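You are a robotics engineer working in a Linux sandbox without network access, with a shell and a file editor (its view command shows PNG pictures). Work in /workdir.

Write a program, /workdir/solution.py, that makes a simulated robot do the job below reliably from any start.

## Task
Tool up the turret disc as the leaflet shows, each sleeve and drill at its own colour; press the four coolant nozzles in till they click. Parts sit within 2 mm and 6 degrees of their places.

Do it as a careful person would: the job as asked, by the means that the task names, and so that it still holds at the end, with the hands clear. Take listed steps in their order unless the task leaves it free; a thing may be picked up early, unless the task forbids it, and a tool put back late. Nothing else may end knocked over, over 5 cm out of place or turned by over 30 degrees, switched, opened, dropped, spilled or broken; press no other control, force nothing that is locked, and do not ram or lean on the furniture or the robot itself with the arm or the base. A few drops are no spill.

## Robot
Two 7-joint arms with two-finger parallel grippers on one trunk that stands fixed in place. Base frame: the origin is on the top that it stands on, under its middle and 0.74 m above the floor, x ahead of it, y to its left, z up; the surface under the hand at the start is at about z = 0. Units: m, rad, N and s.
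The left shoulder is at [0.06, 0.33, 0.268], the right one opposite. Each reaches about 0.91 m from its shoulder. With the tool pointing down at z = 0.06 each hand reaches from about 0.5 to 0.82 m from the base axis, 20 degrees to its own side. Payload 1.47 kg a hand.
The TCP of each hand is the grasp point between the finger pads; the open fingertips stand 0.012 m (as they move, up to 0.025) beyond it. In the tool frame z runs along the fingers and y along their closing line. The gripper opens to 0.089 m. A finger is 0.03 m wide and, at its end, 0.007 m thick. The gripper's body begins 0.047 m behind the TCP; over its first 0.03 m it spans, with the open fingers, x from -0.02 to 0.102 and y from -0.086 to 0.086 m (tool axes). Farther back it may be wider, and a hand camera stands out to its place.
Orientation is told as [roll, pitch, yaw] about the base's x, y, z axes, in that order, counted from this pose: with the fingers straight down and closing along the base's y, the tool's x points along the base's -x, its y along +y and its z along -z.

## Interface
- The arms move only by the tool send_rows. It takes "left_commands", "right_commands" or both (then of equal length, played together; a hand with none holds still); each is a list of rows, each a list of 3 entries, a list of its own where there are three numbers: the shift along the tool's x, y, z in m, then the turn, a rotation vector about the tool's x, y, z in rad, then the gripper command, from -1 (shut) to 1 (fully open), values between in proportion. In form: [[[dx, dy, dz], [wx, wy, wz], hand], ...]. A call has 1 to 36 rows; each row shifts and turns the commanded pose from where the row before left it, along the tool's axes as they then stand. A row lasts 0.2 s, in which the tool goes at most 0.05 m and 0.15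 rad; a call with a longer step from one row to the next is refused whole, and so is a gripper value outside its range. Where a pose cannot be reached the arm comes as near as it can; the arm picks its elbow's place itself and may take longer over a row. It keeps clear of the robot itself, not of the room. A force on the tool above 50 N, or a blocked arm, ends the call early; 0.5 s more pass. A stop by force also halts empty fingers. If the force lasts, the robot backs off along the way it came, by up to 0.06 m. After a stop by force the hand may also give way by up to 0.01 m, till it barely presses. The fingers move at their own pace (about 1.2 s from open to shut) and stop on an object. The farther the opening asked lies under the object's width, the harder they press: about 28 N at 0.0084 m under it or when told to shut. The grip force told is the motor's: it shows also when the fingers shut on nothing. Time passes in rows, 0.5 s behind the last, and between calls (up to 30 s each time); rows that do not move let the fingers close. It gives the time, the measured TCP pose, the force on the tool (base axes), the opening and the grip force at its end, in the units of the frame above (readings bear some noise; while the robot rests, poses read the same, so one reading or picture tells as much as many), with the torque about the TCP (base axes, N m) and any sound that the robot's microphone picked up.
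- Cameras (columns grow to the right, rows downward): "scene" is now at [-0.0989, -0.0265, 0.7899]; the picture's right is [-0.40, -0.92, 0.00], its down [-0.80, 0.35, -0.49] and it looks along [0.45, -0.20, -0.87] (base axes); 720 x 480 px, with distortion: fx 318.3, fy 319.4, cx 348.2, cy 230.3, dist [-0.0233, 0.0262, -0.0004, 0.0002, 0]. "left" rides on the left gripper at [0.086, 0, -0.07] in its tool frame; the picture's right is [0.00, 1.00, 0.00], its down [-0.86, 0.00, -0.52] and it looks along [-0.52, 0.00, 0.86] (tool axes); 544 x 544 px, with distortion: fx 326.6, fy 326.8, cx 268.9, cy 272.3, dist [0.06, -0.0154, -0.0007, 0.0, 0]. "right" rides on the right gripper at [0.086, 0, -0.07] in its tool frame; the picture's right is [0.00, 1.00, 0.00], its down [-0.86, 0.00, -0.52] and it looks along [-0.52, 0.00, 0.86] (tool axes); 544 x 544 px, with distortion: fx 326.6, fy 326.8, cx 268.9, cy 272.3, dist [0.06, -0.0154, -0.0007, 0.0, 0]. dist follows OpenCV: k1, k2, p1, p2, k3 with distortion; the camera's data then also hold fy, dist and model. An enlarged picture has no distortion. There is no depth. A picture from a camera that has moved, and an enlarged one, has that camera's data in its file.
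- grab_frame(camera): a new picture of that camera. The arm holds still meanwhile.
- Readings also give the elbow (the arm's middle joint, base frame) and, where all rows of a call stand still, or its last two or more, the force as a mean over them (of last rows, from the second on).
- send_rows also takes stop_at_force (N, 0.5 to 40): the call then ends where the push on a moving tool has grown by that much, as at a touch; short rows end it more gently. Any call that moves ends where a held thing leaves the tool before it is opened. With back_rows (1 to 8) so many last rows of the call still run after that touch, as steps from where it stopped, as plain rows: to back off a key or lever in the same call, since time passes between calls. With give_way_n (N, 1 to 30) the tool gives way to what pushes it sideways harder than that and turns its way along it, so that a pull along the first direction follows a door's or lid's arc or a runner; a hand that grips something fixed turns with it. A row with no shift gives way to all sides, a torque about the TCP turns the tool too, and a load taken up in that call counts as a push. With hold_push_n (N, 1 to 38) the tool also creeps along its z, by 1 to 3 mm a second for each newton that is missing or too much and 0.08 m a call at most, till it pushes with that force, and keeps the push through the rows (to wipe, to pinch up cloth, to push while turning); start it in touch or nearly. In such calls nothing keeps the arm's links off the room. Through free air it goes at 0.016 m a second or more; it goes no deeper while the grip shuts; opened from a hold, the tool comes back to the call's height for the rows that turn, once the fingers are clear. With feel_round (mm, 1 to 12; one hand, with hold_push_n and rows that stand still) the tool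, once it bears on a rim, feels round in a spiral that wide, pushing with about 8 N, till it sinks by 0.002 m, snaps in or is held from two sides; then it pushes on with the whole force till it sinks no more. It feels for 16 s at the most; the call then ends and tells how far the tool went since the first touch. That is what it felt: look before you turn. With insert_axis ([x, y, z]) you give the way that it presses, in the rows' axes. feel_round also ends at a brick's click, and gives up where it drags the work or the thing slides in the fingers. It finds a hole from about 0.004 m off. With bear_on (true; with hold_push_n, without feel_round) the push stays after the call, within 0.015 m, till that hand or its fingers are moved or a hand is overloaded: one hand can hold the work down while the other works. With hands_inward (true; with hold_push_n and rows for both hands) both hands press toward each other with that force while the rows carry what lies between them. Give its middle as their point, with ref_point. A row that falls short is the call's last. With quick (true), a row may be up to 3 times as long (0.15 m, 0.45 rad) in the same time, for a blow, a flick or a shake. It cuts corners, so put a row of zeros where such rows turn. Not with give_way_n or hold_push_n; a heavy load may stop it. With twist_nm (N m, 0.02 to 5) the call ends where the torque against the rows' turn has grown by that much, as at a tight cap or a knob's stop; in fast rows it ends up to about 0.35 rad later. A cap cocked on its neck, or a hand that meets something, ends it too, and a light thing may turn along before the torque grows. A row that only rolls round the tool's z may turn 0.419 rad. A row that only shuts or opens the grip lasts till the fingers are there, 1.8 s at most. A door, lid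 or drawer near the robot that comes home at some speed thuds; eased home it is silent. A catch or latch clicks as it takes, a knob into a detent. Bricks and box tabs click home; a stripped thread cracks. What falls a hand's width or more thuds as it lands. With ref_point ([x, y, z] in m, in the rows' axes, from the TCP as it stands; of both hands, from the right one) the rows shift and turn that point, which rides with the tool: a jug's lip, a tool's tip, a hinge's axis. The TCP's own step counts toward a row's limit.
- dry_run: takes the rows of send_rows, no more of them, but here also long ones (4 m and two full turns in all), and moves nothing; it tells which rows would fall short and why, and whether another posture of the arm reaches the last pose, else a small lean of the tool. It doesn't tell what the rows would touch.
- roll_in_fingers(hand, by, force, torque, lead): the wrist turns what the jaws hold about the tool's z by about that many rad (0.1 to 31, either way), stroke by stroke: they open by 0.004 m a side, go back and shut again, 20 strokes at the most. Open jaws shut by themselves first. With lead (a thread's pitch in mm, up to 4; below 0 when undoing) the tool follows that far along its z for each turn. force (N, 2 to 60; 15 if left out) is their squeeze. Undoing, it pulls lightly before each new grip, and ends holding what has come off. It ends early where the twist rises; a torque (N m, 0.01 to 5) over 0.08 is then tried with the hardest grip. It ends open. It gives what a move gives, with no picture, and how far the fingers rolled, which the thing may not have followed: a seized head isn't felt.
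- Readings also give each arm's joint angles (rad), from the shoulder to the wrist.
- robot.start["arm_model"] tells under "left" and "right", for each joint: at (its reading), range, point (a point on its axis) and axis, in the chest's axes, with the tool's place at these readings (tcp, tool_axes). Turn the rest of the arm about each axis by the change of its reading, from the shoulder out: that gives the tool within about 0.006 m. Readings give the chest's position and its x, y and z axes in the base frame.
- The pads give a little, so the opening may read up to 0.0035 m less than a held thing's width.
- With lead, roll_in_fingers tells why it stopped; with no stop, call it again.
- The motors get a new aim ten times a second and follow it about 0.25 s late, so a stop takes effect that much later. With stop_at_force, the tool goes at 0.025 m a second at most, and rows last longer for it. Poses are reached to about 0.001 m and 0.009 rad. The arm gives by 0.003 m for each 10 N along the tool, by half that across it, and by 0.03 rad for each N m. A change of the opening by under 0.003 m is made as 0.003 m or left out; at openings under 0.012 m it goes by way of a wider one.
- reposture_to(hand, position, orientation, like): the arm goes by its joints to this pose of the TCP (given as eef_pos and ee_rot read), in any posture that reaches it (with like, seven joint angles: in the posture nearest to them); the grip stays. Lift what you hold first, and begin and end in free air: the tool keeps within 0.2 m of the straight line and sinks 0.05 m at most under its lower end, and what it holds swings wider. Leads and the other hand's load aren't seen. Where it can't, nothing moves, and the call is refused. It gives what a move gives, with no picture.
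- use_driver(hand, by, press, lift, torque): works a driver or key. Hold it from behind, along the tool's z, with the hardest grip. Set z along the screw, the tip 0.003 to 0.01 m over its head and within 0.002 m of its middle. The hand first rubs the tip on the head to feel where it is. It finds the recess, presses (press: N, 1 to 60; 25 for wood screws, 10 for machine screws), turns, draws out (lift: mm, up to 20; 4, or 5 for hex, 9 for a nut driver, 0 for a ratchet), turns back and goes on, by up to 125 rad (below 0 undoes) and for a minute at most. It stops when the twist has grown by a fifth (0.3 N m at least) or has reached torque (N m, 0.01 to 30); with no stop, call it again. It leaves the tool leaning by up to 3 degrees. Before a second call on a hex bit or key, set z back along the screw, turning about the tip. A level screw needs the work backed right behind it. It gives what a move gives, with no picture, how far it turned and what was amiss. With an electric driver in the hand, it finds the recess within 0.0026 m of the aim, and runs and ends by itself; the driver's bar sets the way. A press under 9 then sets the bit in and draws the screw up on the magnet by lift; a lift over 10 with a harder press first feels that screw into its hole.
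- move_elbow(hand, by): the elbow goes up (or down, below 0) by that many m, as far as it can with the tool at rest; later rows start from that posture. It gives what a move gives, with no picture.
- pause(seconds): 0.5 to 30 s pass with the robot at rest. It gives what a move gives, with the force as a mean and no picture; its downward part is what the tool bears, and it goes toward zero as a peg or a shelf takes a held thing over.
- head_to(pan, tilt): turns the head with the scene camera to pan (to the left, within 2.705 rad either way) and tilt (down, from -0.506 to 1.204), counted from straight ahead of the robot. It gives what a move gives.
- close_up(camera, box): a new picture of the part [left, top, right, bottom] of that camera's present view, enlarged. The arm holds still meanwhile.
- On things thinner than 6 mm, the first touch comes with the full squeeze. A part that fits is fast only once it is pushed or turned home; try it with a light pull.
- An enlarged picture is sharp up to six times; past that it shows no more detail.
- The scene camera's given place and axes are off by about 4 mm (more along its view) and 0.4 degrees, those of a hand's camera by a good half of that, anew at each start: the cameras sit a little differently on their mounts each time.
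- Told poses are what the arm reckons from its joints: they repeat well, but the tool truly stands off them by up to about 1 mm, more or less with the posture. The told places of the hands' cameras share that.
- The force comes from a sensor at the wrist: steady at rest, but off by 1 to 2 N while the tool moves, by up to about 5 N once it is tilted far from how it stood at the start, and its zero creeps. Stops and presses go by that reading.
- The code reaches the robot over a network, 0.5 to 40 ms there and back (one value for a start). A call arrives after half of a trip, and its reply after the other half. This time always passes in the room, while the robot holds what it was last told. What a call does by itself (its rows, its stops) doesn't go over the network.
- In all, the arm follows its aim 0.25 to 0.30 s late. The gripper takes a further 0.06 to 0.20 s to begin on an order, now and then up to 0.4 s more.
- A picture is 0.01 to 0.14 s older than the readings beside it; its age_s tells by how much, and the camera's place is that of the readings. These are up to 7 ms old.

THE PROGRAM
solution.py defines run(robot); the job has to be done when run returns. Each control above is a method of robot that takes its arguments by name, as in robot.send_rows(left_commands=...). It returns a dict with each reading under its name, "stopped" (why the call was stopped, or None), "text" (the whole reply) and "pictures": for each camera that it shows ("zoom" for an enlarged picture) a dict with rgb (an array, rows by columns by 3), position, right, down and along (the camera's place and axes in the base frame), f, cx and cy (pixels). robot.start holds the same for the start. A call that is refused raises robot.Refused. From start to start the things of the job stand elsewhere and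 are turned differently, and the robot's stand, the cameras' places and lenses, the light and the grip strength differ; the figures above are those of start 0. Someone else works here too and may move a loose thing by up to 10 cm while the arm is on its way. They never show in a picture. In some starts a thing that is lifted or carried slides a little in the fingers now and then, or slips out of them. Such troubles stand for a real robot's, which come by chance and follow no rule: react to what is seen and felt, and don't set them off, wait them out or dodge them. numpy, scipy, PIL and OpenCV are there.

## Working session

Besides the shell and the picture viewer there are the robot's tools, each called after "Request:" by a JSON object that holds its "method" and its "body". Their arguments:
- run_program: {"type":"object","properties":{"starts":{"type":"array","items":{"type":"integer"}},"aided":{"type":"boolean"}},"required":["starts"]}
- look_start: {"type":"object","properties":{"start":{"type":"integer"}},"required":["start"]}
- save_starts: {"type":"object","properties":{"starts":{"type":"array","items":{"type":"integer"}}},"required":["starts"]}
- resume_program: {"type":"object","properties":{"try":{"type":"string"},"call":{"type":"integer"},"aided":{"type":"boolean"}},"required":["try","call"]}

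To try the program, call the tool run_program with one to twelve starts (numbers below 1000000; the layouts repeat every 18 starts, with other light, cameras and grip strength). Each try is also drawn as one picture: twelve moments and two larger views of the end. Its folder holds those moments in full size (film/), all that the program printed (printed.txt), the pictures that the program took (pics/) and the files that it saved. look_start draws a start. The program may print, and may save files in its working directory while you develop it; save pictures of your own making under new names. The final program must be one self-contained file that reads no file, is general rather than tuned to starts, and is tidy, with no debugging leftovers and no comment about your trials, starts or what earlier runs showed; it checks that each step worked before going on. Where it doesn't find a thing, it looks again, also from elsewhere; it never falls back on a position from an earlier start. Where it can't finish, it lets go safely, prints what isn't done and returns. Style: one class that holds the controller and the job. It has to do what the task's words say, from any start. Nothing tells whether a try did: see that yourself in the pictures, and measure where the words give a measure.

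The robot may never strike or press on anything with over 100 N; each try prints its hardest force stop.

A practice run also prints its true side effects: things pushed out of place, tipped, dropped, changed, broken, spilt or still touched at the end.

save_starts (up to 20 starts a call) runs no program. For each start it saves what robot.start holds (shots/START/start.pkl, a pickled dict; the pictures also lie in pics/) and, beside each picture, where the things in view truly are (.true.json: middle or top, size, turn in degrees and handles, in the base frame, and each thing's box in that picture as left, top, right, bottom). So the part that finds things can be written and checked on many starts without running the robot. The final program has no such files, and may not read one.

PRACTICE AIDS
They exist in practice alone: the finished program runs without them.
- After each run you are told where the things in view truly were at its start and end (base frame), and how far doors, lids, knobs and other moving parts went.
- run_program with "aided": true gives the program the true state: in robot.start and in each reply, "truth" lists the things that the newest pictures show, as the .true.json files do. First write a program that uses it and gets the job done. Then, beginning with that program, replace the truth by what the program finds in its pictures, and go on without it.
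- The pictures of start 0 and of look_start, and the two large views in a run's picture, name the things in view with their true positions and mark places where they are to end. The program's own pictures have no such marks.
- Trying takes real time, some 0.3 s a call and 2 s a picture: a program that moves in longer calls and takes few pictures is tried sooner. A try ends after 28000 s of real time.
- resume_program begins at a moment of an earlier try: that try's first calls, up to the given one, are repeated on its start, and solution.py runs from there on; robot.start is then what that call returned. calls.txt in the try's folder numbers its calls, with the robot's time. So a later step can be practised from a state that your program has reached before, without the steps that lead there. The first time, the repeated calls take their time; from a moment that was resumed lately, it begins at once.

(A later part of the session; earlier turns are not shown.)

```bash
cd /workdir && sed -n 1,620p job.py
```

```text
"""Tools up the turret disc as the leaflet shows.

The hand cameras find the disc, the carriers and the racks by colour, and measure them by
fitting their edges.  Each part is then picked, measured in the fingers, set into its
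hole under a force guard, and looked at once more where it sits.
"""
import contextlib
import heapq
import itertools
from types import SimpleNamespace as Record

import cv2
import numpy as np
from numpy.linalg import inv as inverse
from scipy.optimize import least_squares, linear_sum_assignment
from scipy.spatial import ConvexHull
from scipy.spatial.transform import Rotation

PI = np.pi
HANDS = ("left", "right")
OPEN = 0.089
DOWN = np.diag([-1.0, 1.0, -1.0])
TURNS = np.arange(12) * PI / 6
MOVES_PER_PART = 16
GRAZE = 0.003  # room that may be wanting for a grasp under the force guard, where there is no better one
CLEAR, FAINT = 0.5, 0.35  # shares of a fixture's edges that agree with a picture

# The leaflet: stations count anticlockwise from the arrow.
HOLDER_STATIONS = {"stopper": 5, "gold holder": 7, "silver holder": 3, "black holder": 1}
COLOUR_STATIONS = {"red": 2, "yellow": 8, "blue": 4, "green": 6}

# The kit, in metres.
DISC_TOP, HUB_TOP, STATION_CIRCLE, NOZZLE_CIRCLE = 0.070, 0.078, 0.092, 0.053
CARRIER_TOP, RACK_TOP, BLOCK_TOP = 0.040, 0.028, 0.034
CARRIER_SLOTS = (-0.093, -0.031, 0.031, 0.093)
RACK_SLOTS = (-0.084, -0.028, 0.028, 0.084)
SLEEVE_ROW, NOZZLE_ROW = -0.024, 0.026
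BORE_FLOOR, BORE_TOP, FLANGE = 0.012, 0.036, 0.010
DRILL_FOOT, DRILL_BAND = 0.008, (0.038, 0.048)
DRILLS = {"green": (0.007, 0.110), "red": (0.005, 0.082), "yellow": (0.008, 0.092), "blue": (0.006, 0.102)}
SLEEVES = ("blue", "green", "red", "yellow")
CARRIERS = {"gold carrier": ("boring holder", "gold holder", "boring holder", "silver holder"),
            "orange carrier": ("boring holder", "black holder", "boring holder", "stopper")}
RACKS = ("rack", "block", *CARRIERS)
BIT_ENDS = {"black holder": 0.052, "gold holder": 0.056, "silver holder": 0.060}
PAINT = {"table": (160, 160, 150), "steel": (150, 148, 145), "hub": (80, 82, 84), "hole": (35, 35, 33),
         "carrier": (52, 72, 102), "wood": (165, 122, 68), "paper": (175, 170, 160), "print": (95, 92, 86),
         "red": (180, 55, 50), "yellow": (205, 160, 40), "blue": (52, 85, 160), "green": (52, 130, 75),
         "boring holder": (95, 93, 92), "black holder": (55, 54, 54), "gold holder": (215, 175, 55),
         "silver holder": (195, 190, 185), "stopper": (210, 90, 38)}


class Trouble(Exception):
    """Something went amiss that another try may mend."""


class Lost(Exception):
    """The job cannot be finished."""


class HemmedIn(Lost):
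    """A part cannot be moved as things now stand round it."""


# ---------------------------------------------------------------- geometry

def frame(position=(0, 0, 0), axes=np.eye(3)):
    pose = np.eye(4)
    pose[:3, :3], pose[:3, 3] = axes, position
    return pose


def nudge(step):
    """The pose of a shift and a rotation vector."""
    return frame(step[:3], Rotation.from_rotvec(step[3:]).as_matrix())


def step_of(pose):
    return np.r_[pose[:3, 3], Rotation.from_matrix(pose[:3, :3]).as_rotvec()]


def upright(x=0.0, y=0.0, z=0.0, yaw=0.0):
    return nudge([x, y, z, 0, 0, yaw])


def raised(pose, height):
    return upright(z=height) @ pose


def backed(tool, length):
    return tool @ upright(z=-length)


def tool_axes(yaw, tilt, roll=0.0):
    return Rotation.from_euler("yxz", [tilt, roll, yaw]).as_matrix() @ DOWN


def moved(pose, points):
    return np.asarray(points) @ pose[:3, :3].T + pose[:3, 3]


def moved_edges(pose, edges):
    return np.c_[moved(pose, edges[:, :3]), edges[:, 3:] @ pose[:3, :3].T]


def yaw_of(pose):
    return np.arctan2(-pose[..., 0, 1], pose[..., 1, 1])


def wrapped(angle):
    return (angle + PI) % (2 * PI) - PI


def polygon(radius, count, centre=(0, 0)):
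    angles = (np.arange(count) + 0.5) * 2 * PI / count
    return np.c_[np.cos(angles), np.sin(angles)] * radius + centre


def rectangle(x0, x1, y0, y1):
    return np.array([(x0, y0), (x1, y0), (x1, y1), (x0, y1)])


def level(outline, z):
    return np.c_[outline, np.full(len(outline), z)]


def prism(outline, z0, z1):
    return np.vstack([level(outline, z0), level(outline, z1)])


def line_edge(a, b, pitch=0.0015):
    """Points along an edge, each with its direction."""
    a, b = np.array(a, float), np.array(b, float)
    length = np.linalg.norm(b - a)
    count = max(1, int(length / pitch))
    points = a + (b - a) * ((np.arange(count) + 0.5) / count)[:, None]
    return np.c_[points, np.tile((b - a) / length, (count, 1))]


def loop_edge(outline, z, pitch=0.0015):
    corners = level(outline, z)
    return np.vstack([line_edge(a, b, pitch) for a, b in zip(corners, np.roll(corners, -1, 0))])


def ring_edge(radius, z, centre=(0, 0), pitch=0.0015):
    unit = polygon(1.0, max(16, int(2 * PI * radius / pitch)))
    return np.c_[level(unit * radius + centre, z), level(unit[:, ::-1] * (-1, 1), 0)]


def ring_edges(*rings, pitch=0.0015):
    return [ring_edge(radius, z, pitch=pitch) for radius, z in rings]


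def hole_edge(radius, z, centre=(0, 0), chamfer=0.0012):
    return np.vstack([ring_edge(radius + chamfer, z, centre), ring_edge(radius, z - chamfer, centre)])


def make_shape(solids=(), edges=(), turned=(), **facts):
    """A body of convex solids and of turned sections (radius and height at either end)."""
    solids = list(solids) + [np.vstack([level(polygon(r0, 16), z0), level(polygon(r1, 16), z1)])
                             for r0, z0, r1, z1 in turned]
    planes = [np.unique(ConvexHull(solid).equations.round(6), axis=0) for solid in solids]
    edges = np.vstack(edges) if len(edges) else np.zeros((1, 6))
    return Record(solids=solids, corners=np.vstack(solids), planes=planes, turned=turned, edges=edges,
                  points=np.vstack([*solids, edges[::4, :3]]), middle=(edges.min(0) + edges.max(0))[:3] / 2, **facts)


def make_grip(width, centres, turns=TURNS, beyond=(0, 0, 1, -1), stage=0, spare=0.012, rolls=(0,)):
    """A way to grip a part: at points on its middle line, with the jaws at these turns about its axis.

    The pads have to keep beyond a plane, and can bring the part no nearer to the disc than that stage.
    The jaws close across the axis unless they are rolled from there.
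    """
    return Record(width=width, gap=width + spare, centres=centres, turns=turns, rolls=rolls,
                  beyond=np.array(beyond), stage=stage)


def stem_grip(width, stem):
    return make_grip(width, [(0, 0, -0.5 * stem), (0, 0, -0.75 * stem)], beyond=(0, 0, -1, 0.0015), stage=2)


def end_grip(stem, top):
    return make_grip(stem + top, [(0, 0, (top - stem) / 2)], (0,), stage=2, rolls=(PI / 2, -PI / 2))


def station_pose(number, circle=STATION_CIRCLE, z=DISC_TOP):
    return upright(yaw=(number - 1) * PI / 4) @ upright(circle, 0, z)


def part_shapes():
    """The parts, each with its origin where it rests on its axis and with x outward.

    stem and top: how far it reaches under and over the origin; sunk: how deep it goes into
    its seat; tips: the height of the fingertips on it; hold: the length that they then cover;
    keyed: whether its turn matters.  The first of its grips is the one to mount it with.
    """
    body = np.array([(-0.02, -0.023), (0.018, -0.023), (0.026, -0.015), (0.026, 0.015), (0.018, 0.023),
                     (-0.02, 0.023)])
    shank, shank_end = (0.01, -0.034, 0.01, 0), ring_edges((0.01, -0.0327), (0.0086, -0.034), pitch=0.001)
    shapes = {
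        "nozzle": make_shape(
            turned=[(0.004, -0.007, 0.004, 0), (0.0075, 0, 0.0075, 0.013), (0.0056, 0.014, 0.0022, 0.026)],
            edges=ring_edges((0.004, -0.0062), (0.0075, 0.0003), (0.0075, 0.0129), (0.0065, 0.014), (0.0022, 0.026),
                             (0.0012, 0.026), pitch=0.001),
            stem=0.007, top=0.026, sunk=0.007, tips=0.002, hold=0.011, keyed=False,
            grips=[make_grip(0.015, [(0, 0, 0.0075), (0, 0, 0.01)]), end_grip(0.007, 0.026)]),
        "stopper": make_shape(
            turned=[(0.01, -0.022, 0.01, 0), (0.017, 0, 0.017, 0.0125), (0.017, 0.0125, 0.0155, 0.014)],
            edges=ring_edges((0.01, -0.0205), (0.0086, -0.022), (0.017, 0.0004), (0.017, 0.0125), (0.0155, 0.014)),
            stem=0.022, top=0.014, sunk=0.022, tips=0.002, hold=0.011, keyed=False,
            grips=[make_grip(0.034, [(0, 0, 0.0075)]), stem_grip(0.02, 0.022), end_grip(0.022, 0.014)]),
        "boring holder": make_shape(
            solids=[prism(body, 0, BORE_FLOOR)], turned=[shank, (0.0195, BORE_FLOOR, 0.0195, BORE_TOP)],
            edges=[loop_edge(body, 0.0002), loop_edge(body, BORE_FLOOR - 0.0001), hole_edge(0.01275, BORE_TOP)]
            + shank_end + ring_edges((0.0195, BORE_TOP - 0.0005), (0.019, BORE_TOP)),
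            stem=0.034, top=BORE_TOP, sunk=0.034, tips=0.015, hold=0.021, keyed=True,
            grips=[make_grip(0.039, [(0, 0, 0.0255), (0, 0, 0.03)], beyond=(0, 0, 1, BORE_FLOOR + 0.0015)),
                   make_grip(0.046, [(0, 0, 0.006)], (0, PI), stage=1), stem_grip(0.02, 0.034),
                   end_grip(0.034, BORE_TOP)])}
    for name, end in BIT_ENDS.items():
        shapes[name] = make_shape(
            solids=[prism(body, 0, 0.024), prism(rectangle(0.026, end, -0.008, 0.008), 0.003, 0.02)], turned=[shank],
            edges=[loop_edge(body, 0.0003), loop_edge(body, 0.0238), *shank_end]
            + [line_edge((*corner, 0), (*corner, 0.024)) for corner in body]
            + [ring_edge(radius, 0.0257, (x, 0)) for x in (-0.006, 0.012) for radius in (0.0045, 0.0022)],
            stem=0.034, top=0.0257, sunk=0.034, tips=0.004, hold=0.02, keyed=True,
            grips=[make_grip(0.046, [(0, 0, 0.014)], (0, PI), spare=0.007), end_grip(0.034, 0.0257),
                   stem_grip(0.02, 0.034), make_grip(0.016, [(0.036, 0, 0.0115)], (0, PI), (1, 0, 0, 0.0275), stage=1)])
    for colour, (radius, length) in DRILLS.items():
        shapes[colour + " sleeve"] = make_shape(
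            turned=[(0.0125, -0.021, 0.0125, 0), (0.017, 0, 0.017, FLANGE)],
            edges=ring_edges((0.0125, -0.02), (0.017, 0.0004), (0.017, FLANGE - 0.0005), (0.0165, FLANGE),
                             (radius + 0.00025, -0.021)) + [hole_edge(radius + 0.00025, FLANGE)],
            stem=0.021, top=FLANGE, sunk=0.021, tips=0.0015, hold=0.008, keyed=False,
            grips=[make_grip(0.034, [(0, 0, 0.0055)]), stem_grip(0.025, 0.021), end_grip(0.021, FLANGE)])
        shapes[colour + " drill"] = make_shape(
            solids=[prism(polygon(radius, 12), 0.05, length)], turned=[(radius, 0, radius, 0.05)],
            edges=ring_edges(*[(radius, z) for z in (0.0008, *DRILL_BAND)], pitch=0.0005),
            stem=0.0, top=length, sunk=BORE_TOP + FLANGE - BORE_FLOOR, tips=length - 0.034, hold=0.032, keyed=False,
            grips=[make_grip(2 * radius, [(0, 0, z) for z in np.linspace(length - 0.018, 0.012, 4)])])
    return shapes


def fixture_shapes():
    def slab(half_x, half_y, top):
        outline = rectangle(-half_x, half_x, -half_y, half_y)
        return make_shape([prism(outline, 0, top)], [loop_edge(outline, top, 0.002)], top=top, half=(half_x, half_y))

    rim, hub = polygon(0.12 / np.cos(PI / 8), 8), polygon(0.0714 / np.cos(PI / 8), 8)
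    edges = [loop_edge(rim, DISC_TOP, 0.003), loop_edge(hub, DISC_TOP, 0.002), loop_edge(hub, HUB_TOP - 0.0012, 0.002),
             loop_edge(0.983 * hub, HUB_TOP, 0.002)]
    edges += [hole_edge(0.0102, DISC_TOP, station_pose(n)[:2, 3]) for n in range(1, 9)]
    for number in COLOUR_STATIONS.values():
        centre = station_pose(number, NOZZLE_CIRCLE)[:2, 3]
        edges += [ring_edge(0.013, HUB_TOP, centre), hole_edge(0.0042, HUB_TOP, centre)]
    stand = [(x, y, z) for x in (-0.21, 0.21) for y, z in ((-0.097, 0), (0.097, 0), (0.053, 0.265), (0.058, 0.265))]
    shapes = {name: slab(0.04, 0.13, CARRIER_TOP) for name in CARRIERS}
    plates = [prism(rim, 0, DISC_TOP), prism(hub, DISC_TOP, HUB_TOP - 0.0013)]
    shapes.update(disc=make_shape(plates, edges, top=HUB_TOP, half=(0.1, 0.1)), leaflet=make_shape([np.array(stand)]),
                  rack=slab(0.05, 0.115, RACK_TOP), block=slab(0.035, 0.115, BLOCK_TOP))
    return shapes


def fingertip(opening):
    """How far the fingertips stand beyond the TCP; they swing on links."""
    return np.sqrt(0.055 ** 2 - (opening / 2 - 0.009) ** 2) - 0.030


def gripper_boxes(opening):
    """The gripper as boxes (x0, x1, y0, y1, z0, z1) in the tool frame."""
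    tip, pad = fingertip(opening), opening / 2
    finger = [(-0.015, 0.015, pad, pad + 0.007, tip - 0.012, tip),
              (-0.0155, 0.0155, pad, pad + 0.013, tip - 0.040, tip - 0.012),
              (-0.015, 0.015, pad - 0.003, pad + 0.022, tip - 0.055, tip - 0.040),
              (-0.010, 0.010, pad - 0.005, pad + 0.043, tip - 0.090, tip - 0.055)]
    return finger + [(x0, x1, -y1, -y0, z0, z1) for x0, x1, y0, y1, z0, z1 in finger] + [
        (-0.028, 0.028, -0.051, 0.051, -0.08, -0.045), (-0.056, 0.04, -0.051, 0.051, -0.19, -0.08),
        (-0.055, 0.055, -0.055, 0.055, -0.29, -0.19), (0.072, 0.12, -0.02, 0.02, -0.11, -0.058)]


def box_planes(box):
    return np.c_[np.repeat(np.eye(3), 2, 0) * np.tile([-1, 1], 3)[:, None], np.array(box) * np.tile([1, -1], 3)]


def box_points(box, pitch):
    spans = [np.linspace(a, b, int(np.ceil((b - a) / pitch)) + 1) for a, b in np.reshape(box, (3, 2))]
    return np.array(list(itertools.product(*spans)))


def colour_features(rgb):
    """Brightness and two colour differences in logarithms, so that a cast is only an offset."""
    logs = np.log(np.asarray(rgb, np.float32) + 12)
    return (logs @ np.array([[0.2, 1, 0.5], [0.2, -1, 0.5], [0.2, 0, -1]])).astype(np.float32)


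def sample(image, uv):
    uv = np.asarray(uv, np.float32)
    flat = uv.reshape(-1, uv.shape[-2], 2)
    values = cv2.remap(image, flat[..., 0], flat[..., 1], cv2.INTER_LINEAR, borderMode=cv2.BORDER_REPLICATE)
    return values.reshape(*uv.shape[:-1], -1)


def contrast(image, scale):
    """The products of the gradients (xx, xy, yy) at a scale in pixels."""
    smooth = cv2.GaussianBlur(image, (0, 0), 0.7 * scale)
    dx, dy = (cv2.Sobel(smooth, -1, *order) * scale / 8 for order in ((1, 0), (0, 1)))
    return np.dstack([(dx * dx).sum(2), (dx * dy).sum(2), (dy * dy).sum(2)])


def edginess(products, normal):
    """How clearly such products show an edge with that normal, from 0 to 1."""
    xx, xy, yy = np.moveaxis(products, -1, 0)
    across = xx * normal[..., 0] ** 2 + 2 * xy * normal[..., 0] * normal[..., 1] + yy * normal[..., 1] ** 2
    across, along = np.sqrt(np.abs(across)), np.sqrt(np.abs(xx + yy - across))
    return np.maximum(across - 1.5 * along, 0) / (across + 5)


def project(view, points):
    local = moved(inverse(view.eye), points)
    return local[..., :2] / np.maximum(local[..., 2:], 1e-3) * view.f + view.centre


class TurretJob:
    """The controller of both arms and the job they do."""

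    def __init__(self, robot):
< truncated 5 characters >   self.robot = robot
        self.readings = dict(robot.start)
        self.shapes = {**part_shapes(), **fixture_shapes()}
        self.fixtures, self.parts, self.free_spots = {}, [], []
        self.table = Record(name="table", pose=np.eye(4))
        self.todo = self.steps()
        self.held = self.in_hand = None
        self.hand = "right"
        self.opening = {hand: OPEN for hand in HANDS}
        self.aim = {hand: self.tool(hand) for hand in HANDS}
        self.calibrated = set()
        self.clicked = False
        self.mount, self.shoulder = {}, {}
        chest = frame(robot.start["chest position"], np.transpose(robot.start["chest axes"]))
        for hand in HANDS:
            picture = robot.start["pictures"][hand]
            axes = Rotation.from_matrix(np.transpose([picture[k] for k in ("right", "down", "along")])).as_matrix()
            self.mount[hand] = inverse(self.tool(hand)) @ frame(picture["position"], axes)
            self.shoulder[hand] = moved(chest, robot.start["arm_model"][hand]["point"][0])
        self.lens = {hand: robot.start["pictures"][hand] for hand in HANDS}
        column = make_shape(turned=[(0.07, 0, 0.055, 0.35)])
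        self.columns = [Record(shape=column, pose=upright(*place[:2]))
                        for place in (chest[:3, 3], *self.shoulder.values())]

    def note(self, *words):
        pass

    def known_things(self):
        return [thing for thing in (*self.fixtures.values(), *self.parts) if thing.pose is not None]

    # ------------------------------------------------------------ moving

    def tool(self, hand=None):
        hand = hand or self.hand
        axes = Rotation.from_euler("xyz", self.readings[hand + "_ee_rot"]).as_matrix() @ DOWN
        return frame(self.readings[hand + "_eef_pos"], axes)

    def force(self):
        return np.array(self.readings[self.hand + "_force"])

    def width(self):
        return self.readings[self.hand + "_gripper_width"]

    def rows_through(self, poses):
        grip = float(2 * self.opening[self.hand] / OPEN - 1)
        poses = [self.aim[self.hand], *poses]
        steps = [step_of(inverse(a) @ b).tolist() for a, b in zip(poses, poses[1:])]
        return {self.hand + "_commands": [[step[:3], step[3:], grip] for step in steps]}

    def send(self, poses, loaded=False, **options):
        """Plays rows through the poses and keeps track of the commanded pose; gives why they ended early."""
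        for first in range(0, len(poses), 36):
            chunk = poses[first:first + 36]
            self.readings = self.robot.send_rows(**self.rows_through(chunk), **options)
            stopped = self.readings["stopped"] or ("out of reach" if "out of reach" in self.readings["text"] else None)
            miss = step_of(inverse(chunk[-1]) @ self.tool())
            miss[:3] *= 1 if stopped or np.linalg.norm(miss[:3]) > 0.0015 else 0.5
            miss[3:] *= 1 if np.linalg.norm(miss[3:]) > 0.03 else 0.1
            self.aim[self.hand] = chunk[-1] if loaded and not stopped else chunk[-1] @ nudge(miss)
            self.clicked |= "snap" in str(self.readings.get("heard")) or "click" in str(self.readings.get("heard"))
            if stopped:
                return stopped
        return None

    def stay(self, rows=1, **options):
        return self.send([self.aim[self.hand]] * rows, **options)

    @staticmethod
    def straight(start, goal, pitch=0.03):
        turn = step_of(inverse(start) @ goal)[3:]
        shift = goal[:3, 3] - start[:3, 3]
        count = int(max(np.linalg.norm(shift) / pitch, np.linalg.norm(turn) / 0.1)) + 1
        return [frame(start[:3, 3] + shift * share, start[:3, :3] @ Rotation.from_rotvec(turn * share).as_matrix())
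                for share in np.arange(1, count + 1) / count]

    def follow(self, poses):
        stopped = self.send(poses + poses[-1:])
        self.check_hold(stopped)
        if stopped:
            raise Trouble(f"a move ended early ({stopped})")

    def shift_to(self, goal, pitch=0.03):
        self.follow(self.straight(self.aim[self.hand], goal, pitch))

    def set_opening(self, opening):
        self.opening[self.hand] = float(np.clip(opening, 0, OPEN))
        self.stay()

    def polar(self, pose, hand=None):
        """Bearing and distance from the shoulder, height, twist from that bearing, tilt and roll."""
        x, y = pose[:2, 3] - self.shoulder[hand or self.hand][:2]
        bearing = np.arctan2(y, x)
        return np.array([bearing, np.hypot(x, y), pose[2, 3], (yaw_of(pose) - bearing) % (2 * PI),
                         np.arctan2(pose[2, 0], -pose[2, 2]), np.arcsin(np.clip(pose[2, 1], -1, 1))])

    def polar_now(self):
        place = self.polar(self.aim[self.hand])
        wrist = self.readings[self.hand + "_joint angles"][6]
        twist = PI - wrist if self.hand == "right" else PI + wrist
        place[3] = twist + wrapped(place[3] - twist)
        return place

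    def from_polar(self, place):
        bearing, distance, z, twist, tilt, roll = place
        x, y = self.shoulder[self.hand][:2] + distance * np.array([np.cos(bearing), np.sin(bearing)])
        return frame((x, y, z), tool_axes(bearing + twist, tilt, roll))

    def sweep(self, places):
        poses = []
        for a, b in zip(places, places[1:]):
            change = np.asarray(b) - a
            length = np.linalg.norm(change[:3] * (max(a[1], b[1]), 1, 1))
            turn = np.hypot(abs(change[0] + change[3]) + 0.5 * abs(change[4]), np.hypot(*change[4:]))
            count = int(max(length / 0.04, turn / 0.14)) + 1
            poses += [self.from_polar(a + change * (i + 1) / count) for i in range(count)]
        return poses

    def in_reach(self, poses, keep=()):
        """Asks the robot whether it could pass these poses, thinned out but for those to keep."""
        spread = np.linspace(0, len(poses) - 1, min(len(poses), 35 - len(keep))).round().astype(int)
        rows = self.rows_through(poses[i] for i in sorted({*spread, *keep, len(poses) - 1}))
        try:
            text = self.robot.dry_run(**rows)["text"]
        except self.robot.Refused:
            return False
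        return "fall short" not in text

    def posture(self, poses, hand=None):
        """About how far the wrist is from the shoulder, and how far the tool is bent down from the forearm."""
        poses = np.asarray(poses)
        along = poses[..., :3, 2]
        arm = poses[..., :3, 3] - 0.247 * along - self.shoulder[hand or self.hand]
        ahead, out = (arm * along).sum(-1), np.hypot(arm[..., 0], arm[..., 1])
        stretch = np.hypot(ahead, np.linalg.norm(arm - ahead[..., None] * along, axis=-1) - 0.076)
        pitch = np.arctan2(-along[..., 2], (arm * along)[..., :2].sum(-1) / out)
        forearm = (np.arccos(np.clip((stretch ** 2 + 0.0347) / (0.7024 * stretch), -1, 1)) + 0.2225
                   - np.arctan2(arm[..., 2] - 0.076 * np.cos(pitch), out - 0.076 * np.sin(pitch)))
        return stretch, pitch - forearm

    @staticmethod
    def slack(part, in_hand):
        """How far a part may yet slide down in the fingers."""
        tips = moved(inverse(in_hand), (0, 0, fingertip(part.grip.width)))[2]
        return max(part.shape.tips + part.shape.hold - tips, 0.002)

    def outline(self, opening, part=None, in_hand=None):
        """Points all over the gripper and the part in it, also where that may slide to, in the tool frame."""
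        points = [box_points(box, 0.008 if box[5] > -0.035 else 0.02) for box in gripper_boxes(opening)]
        if part:
            body = part.shape.points
            points += [moved(in_hand, body), moved(in_hand, body - (0, 0, self.slack(part, in_hand)))]
        return np.vstack(points)

    def clearance(self, poses, points, without=(), things=None):
        """The least gap between those points, carried through the poses, and these things or all that stands about."""
        cloud = np.vstack([moved(pose, points) for pose in poses])
        least = min(cloud[:, 2].min(), 0.03)
        for thing in things or self.known_things() + self.columns:
            if thing is self.held or any(thing is other for other in without):
                continue
            corners = moved(thing.pose, thing.shape.corners)
            near = cloud[((cloud > corners.min(0) - least) & (cloud < corners.max(0) + least)).all(1)]
            if len(near):
                local = moved(inverse(thing.pose), near)
                least = min([least] + [(local @ p[:, :3].T + p[:, 3]).max(1).min() for p in thing.shape.planes])
            if least < -0.005:
                break
        return least

    def routes(self, start, goal, points, without=()):
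        """Clear ways between two polar places, lowest first."""
        ends = min(self.clearance([self.from_polar(place)], points, without) for place in (start, goal))
        need = min(0.018, 0.8 * ends)
        low = max(start[2], goal[2])
        for rise, pull in itertools.product((0, 0.03, 0.06, 0.1, 0.15, 0.22), (False, True)):
            over = [np.r_[place[:2], low + rise, place[3:]] for place in (start, goal)]
            if pull:
                for place in over:
                    place[1], place[4:] = np.clip(place[1], 0.27, 0.55), 0
            poses = self.sweep([start, *over, goal])
            stretch, bend = self.posture(poses)
            if (stretch.max() < 0.648 and bend.min() >= min(0.2, bend[0], bend[-1])
                    and self.clearance(poses, points, without) >= need):
                yield poses

    def try_travel(self, goal):
        points = self.outline(self.width(), self.held, self.in_hand)
        for poses in itertools.islice(self.routes(self.polar_now(), self.polar(goal), points), 4):
            if self.in_reach(poses):
                self.follow(poses + [goal])
                return True
        return False

    def travel(self, goal):
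        if not self.try_travel(goal):
            raise Trouble("there is no clear way")

    def rise(self):
        """Lifts the hand over everything on the table; an outstretched arm draws in from the outset."""
        start = self.polar_now()
        if start[2] < 0.33:
            inward = 0.02 * (self.posture(self.aim[self.hand])[0] > 0.638)
            top = np.r_[start[0], np.clip(start[1], 0.27, 0.55), 0.35, start[3:]]
            self.follow(self.sweep([start, start + (0, -inward, 0.02, 0, 0, 0), top]))

    def unwind(self):
        """Brings the arm back to its plain posture, elbow over the shoulder, if it has wound far from that."""
        joints = self.readings[self.hand + "_joint angles"]
        if max(abs(joints[2]), abs(joints[4])) < 1.5 and joints[5] > 0.1:
            return
        with contextlib.suppress(Trouble):
            self.rise()
        bearing, _, height, twist = self.polar(self.tool())[:4]
        side = 1 if self.hand == "right" else -1
        for twist in (np.clip(twist, 1, 2 * PI - 1), PI, PI / 2, 3 * PI / 2) if height > 0.3 else ():
            with contextlib.suppress(self.robot.Refused):
                self.readings = self.robot.reposture_to(
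                    hand=self.hand, position=self.from_polar((bearing, 0.4, 0.42, 0, 0, 0))[:3, 3].tolist(),
                    orientation=[0.0, 0.0, float(wrapped(bearing + twist))],
                    like=[float(side * bearing), -0.2, 0.0, 1.7, 0.0, 1.6, float(side * (PI - twist))])
                self.note("unwound", joints, self.readings[self.hand + "_joint angles"], self.readings["stopped"])
                self.aim[self.hand] = self.tool()
                self.check_hold(self.readings["stopped"])
                return

    def park(self):
        """Takes the hand aside, with the elbow up."""
        self.unwind()
        self.rise()
        start = self.polar_now()
        aside = np.array([1.3 if self.hand == "left" else -1.3, 0.33, 0.38, np.clip(start[3], 1, 2 * PI - 1), 0, 0])
        self.follow(self.sweep([start, aside]))
        self.readings = self.robot.move_elbow(hand=self.hand, by=0.3)
        self.aim[self.hand] = self.tool()

    def hands(self):
        """The hands that may make the next move, first the one that is nearer to the disc."""
        if self.held:
            return [self.hand]
        return sorted(HANDS, key=lambda hand: self.polar(self.fixtures["disc"].pose, hand)[1])

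    def switch(self, hand):
        """Makes this the working hand, with the other one out of its way."""
        if hand != self.hand:
            self.park()
            self.hand = hand

    def use(self, hand):
        self.switch(hand)
        if hand not in self.calibrated:
            self.calibrate()

    # ------------------------------------------------------------ seeing

    def look(self, points=None):
        """A picture of the whole view, or enlarged round these points."""
        lens, tool = self.lens[self.hand], self.tool()
        size = lens["rgb"].shape[0]
        view = Record(eye=tool @ self.mount[self.hand], f=lens["f"], centre=np.array([lens["cx"], lens["cy"]]),
                      tool=tool, opening=self.width())
        box = [0, 0, size, size]
        if points is not None:
            uv = np.clip(project(view, points), 0, size)
            side = int(np.clip(np.ptp(uv, axis=0).max(), size / 5, size))
            left, top = np.clip((uv.min(0) + uv.max(0) - side) / 2, 0, size - side).astype(int)
            box = [int(left), int(top), int(left) + side, int(top) + side]
        picture = self.robot.close_up(camera=self.hand, box=box)["pictures"]["zoom"]
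        view.f, view.centre = picture["f"], np.array([picture["cx"], picture["cy"]])
        view.rgb = picture["rgb"].astype(np.float32)
        view.image = cv2.GaussianBlur(view.rgb, (0, 0), 0.7) * (120 / max(np.percentile(view.rgb, 75), 20))
        return view

    @staticmethod
    def around(pose, half, z0=0.0, z1=0.0):
        return moved(pose, prism(polygon(half, 8), z0, z1))

    def unhidden(self, view, points, things=None):
        """Which points lie in the picture with nothing before them, of these things or of all that is known."""
        uv = project(view, points)
        seen = ((uv > 6) & (uv < len(view.rgb) - 7)).all(1)
        blinds = [(view.tool, [box_planes(box) for box in gripper_boxes(view.opening)[:-1]], 0.0015)]
        blinds += [(thing.pose, thing.shape.planes, -0.0002) for thing in things or self.known_things()]
        for pose, solids, margin in blinds:
            eye, local = moved(inverse(pose), view.eye[:3, 3]), moved(inverse(pose), points)
            nearly = 1 - 0.002 / np.linalg.norm(local - eye, axis=1)
            for planes in solids:
                outside = planes[:, :3] @ eye + planes[:, 3] - margin
                rate = (local - eye) @ planes[:, :3].T
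                cross = -outside / np.where(np.abs(rate) < 1e-9, 1e-9, rate)
                enter = np.where(rate < 0, cross, 0).max(1)
                leave = np.minimum(np.where(rate >= 0, cross, 1).min(1), nearly)
                seen &= enter >= leave
        return seen
```

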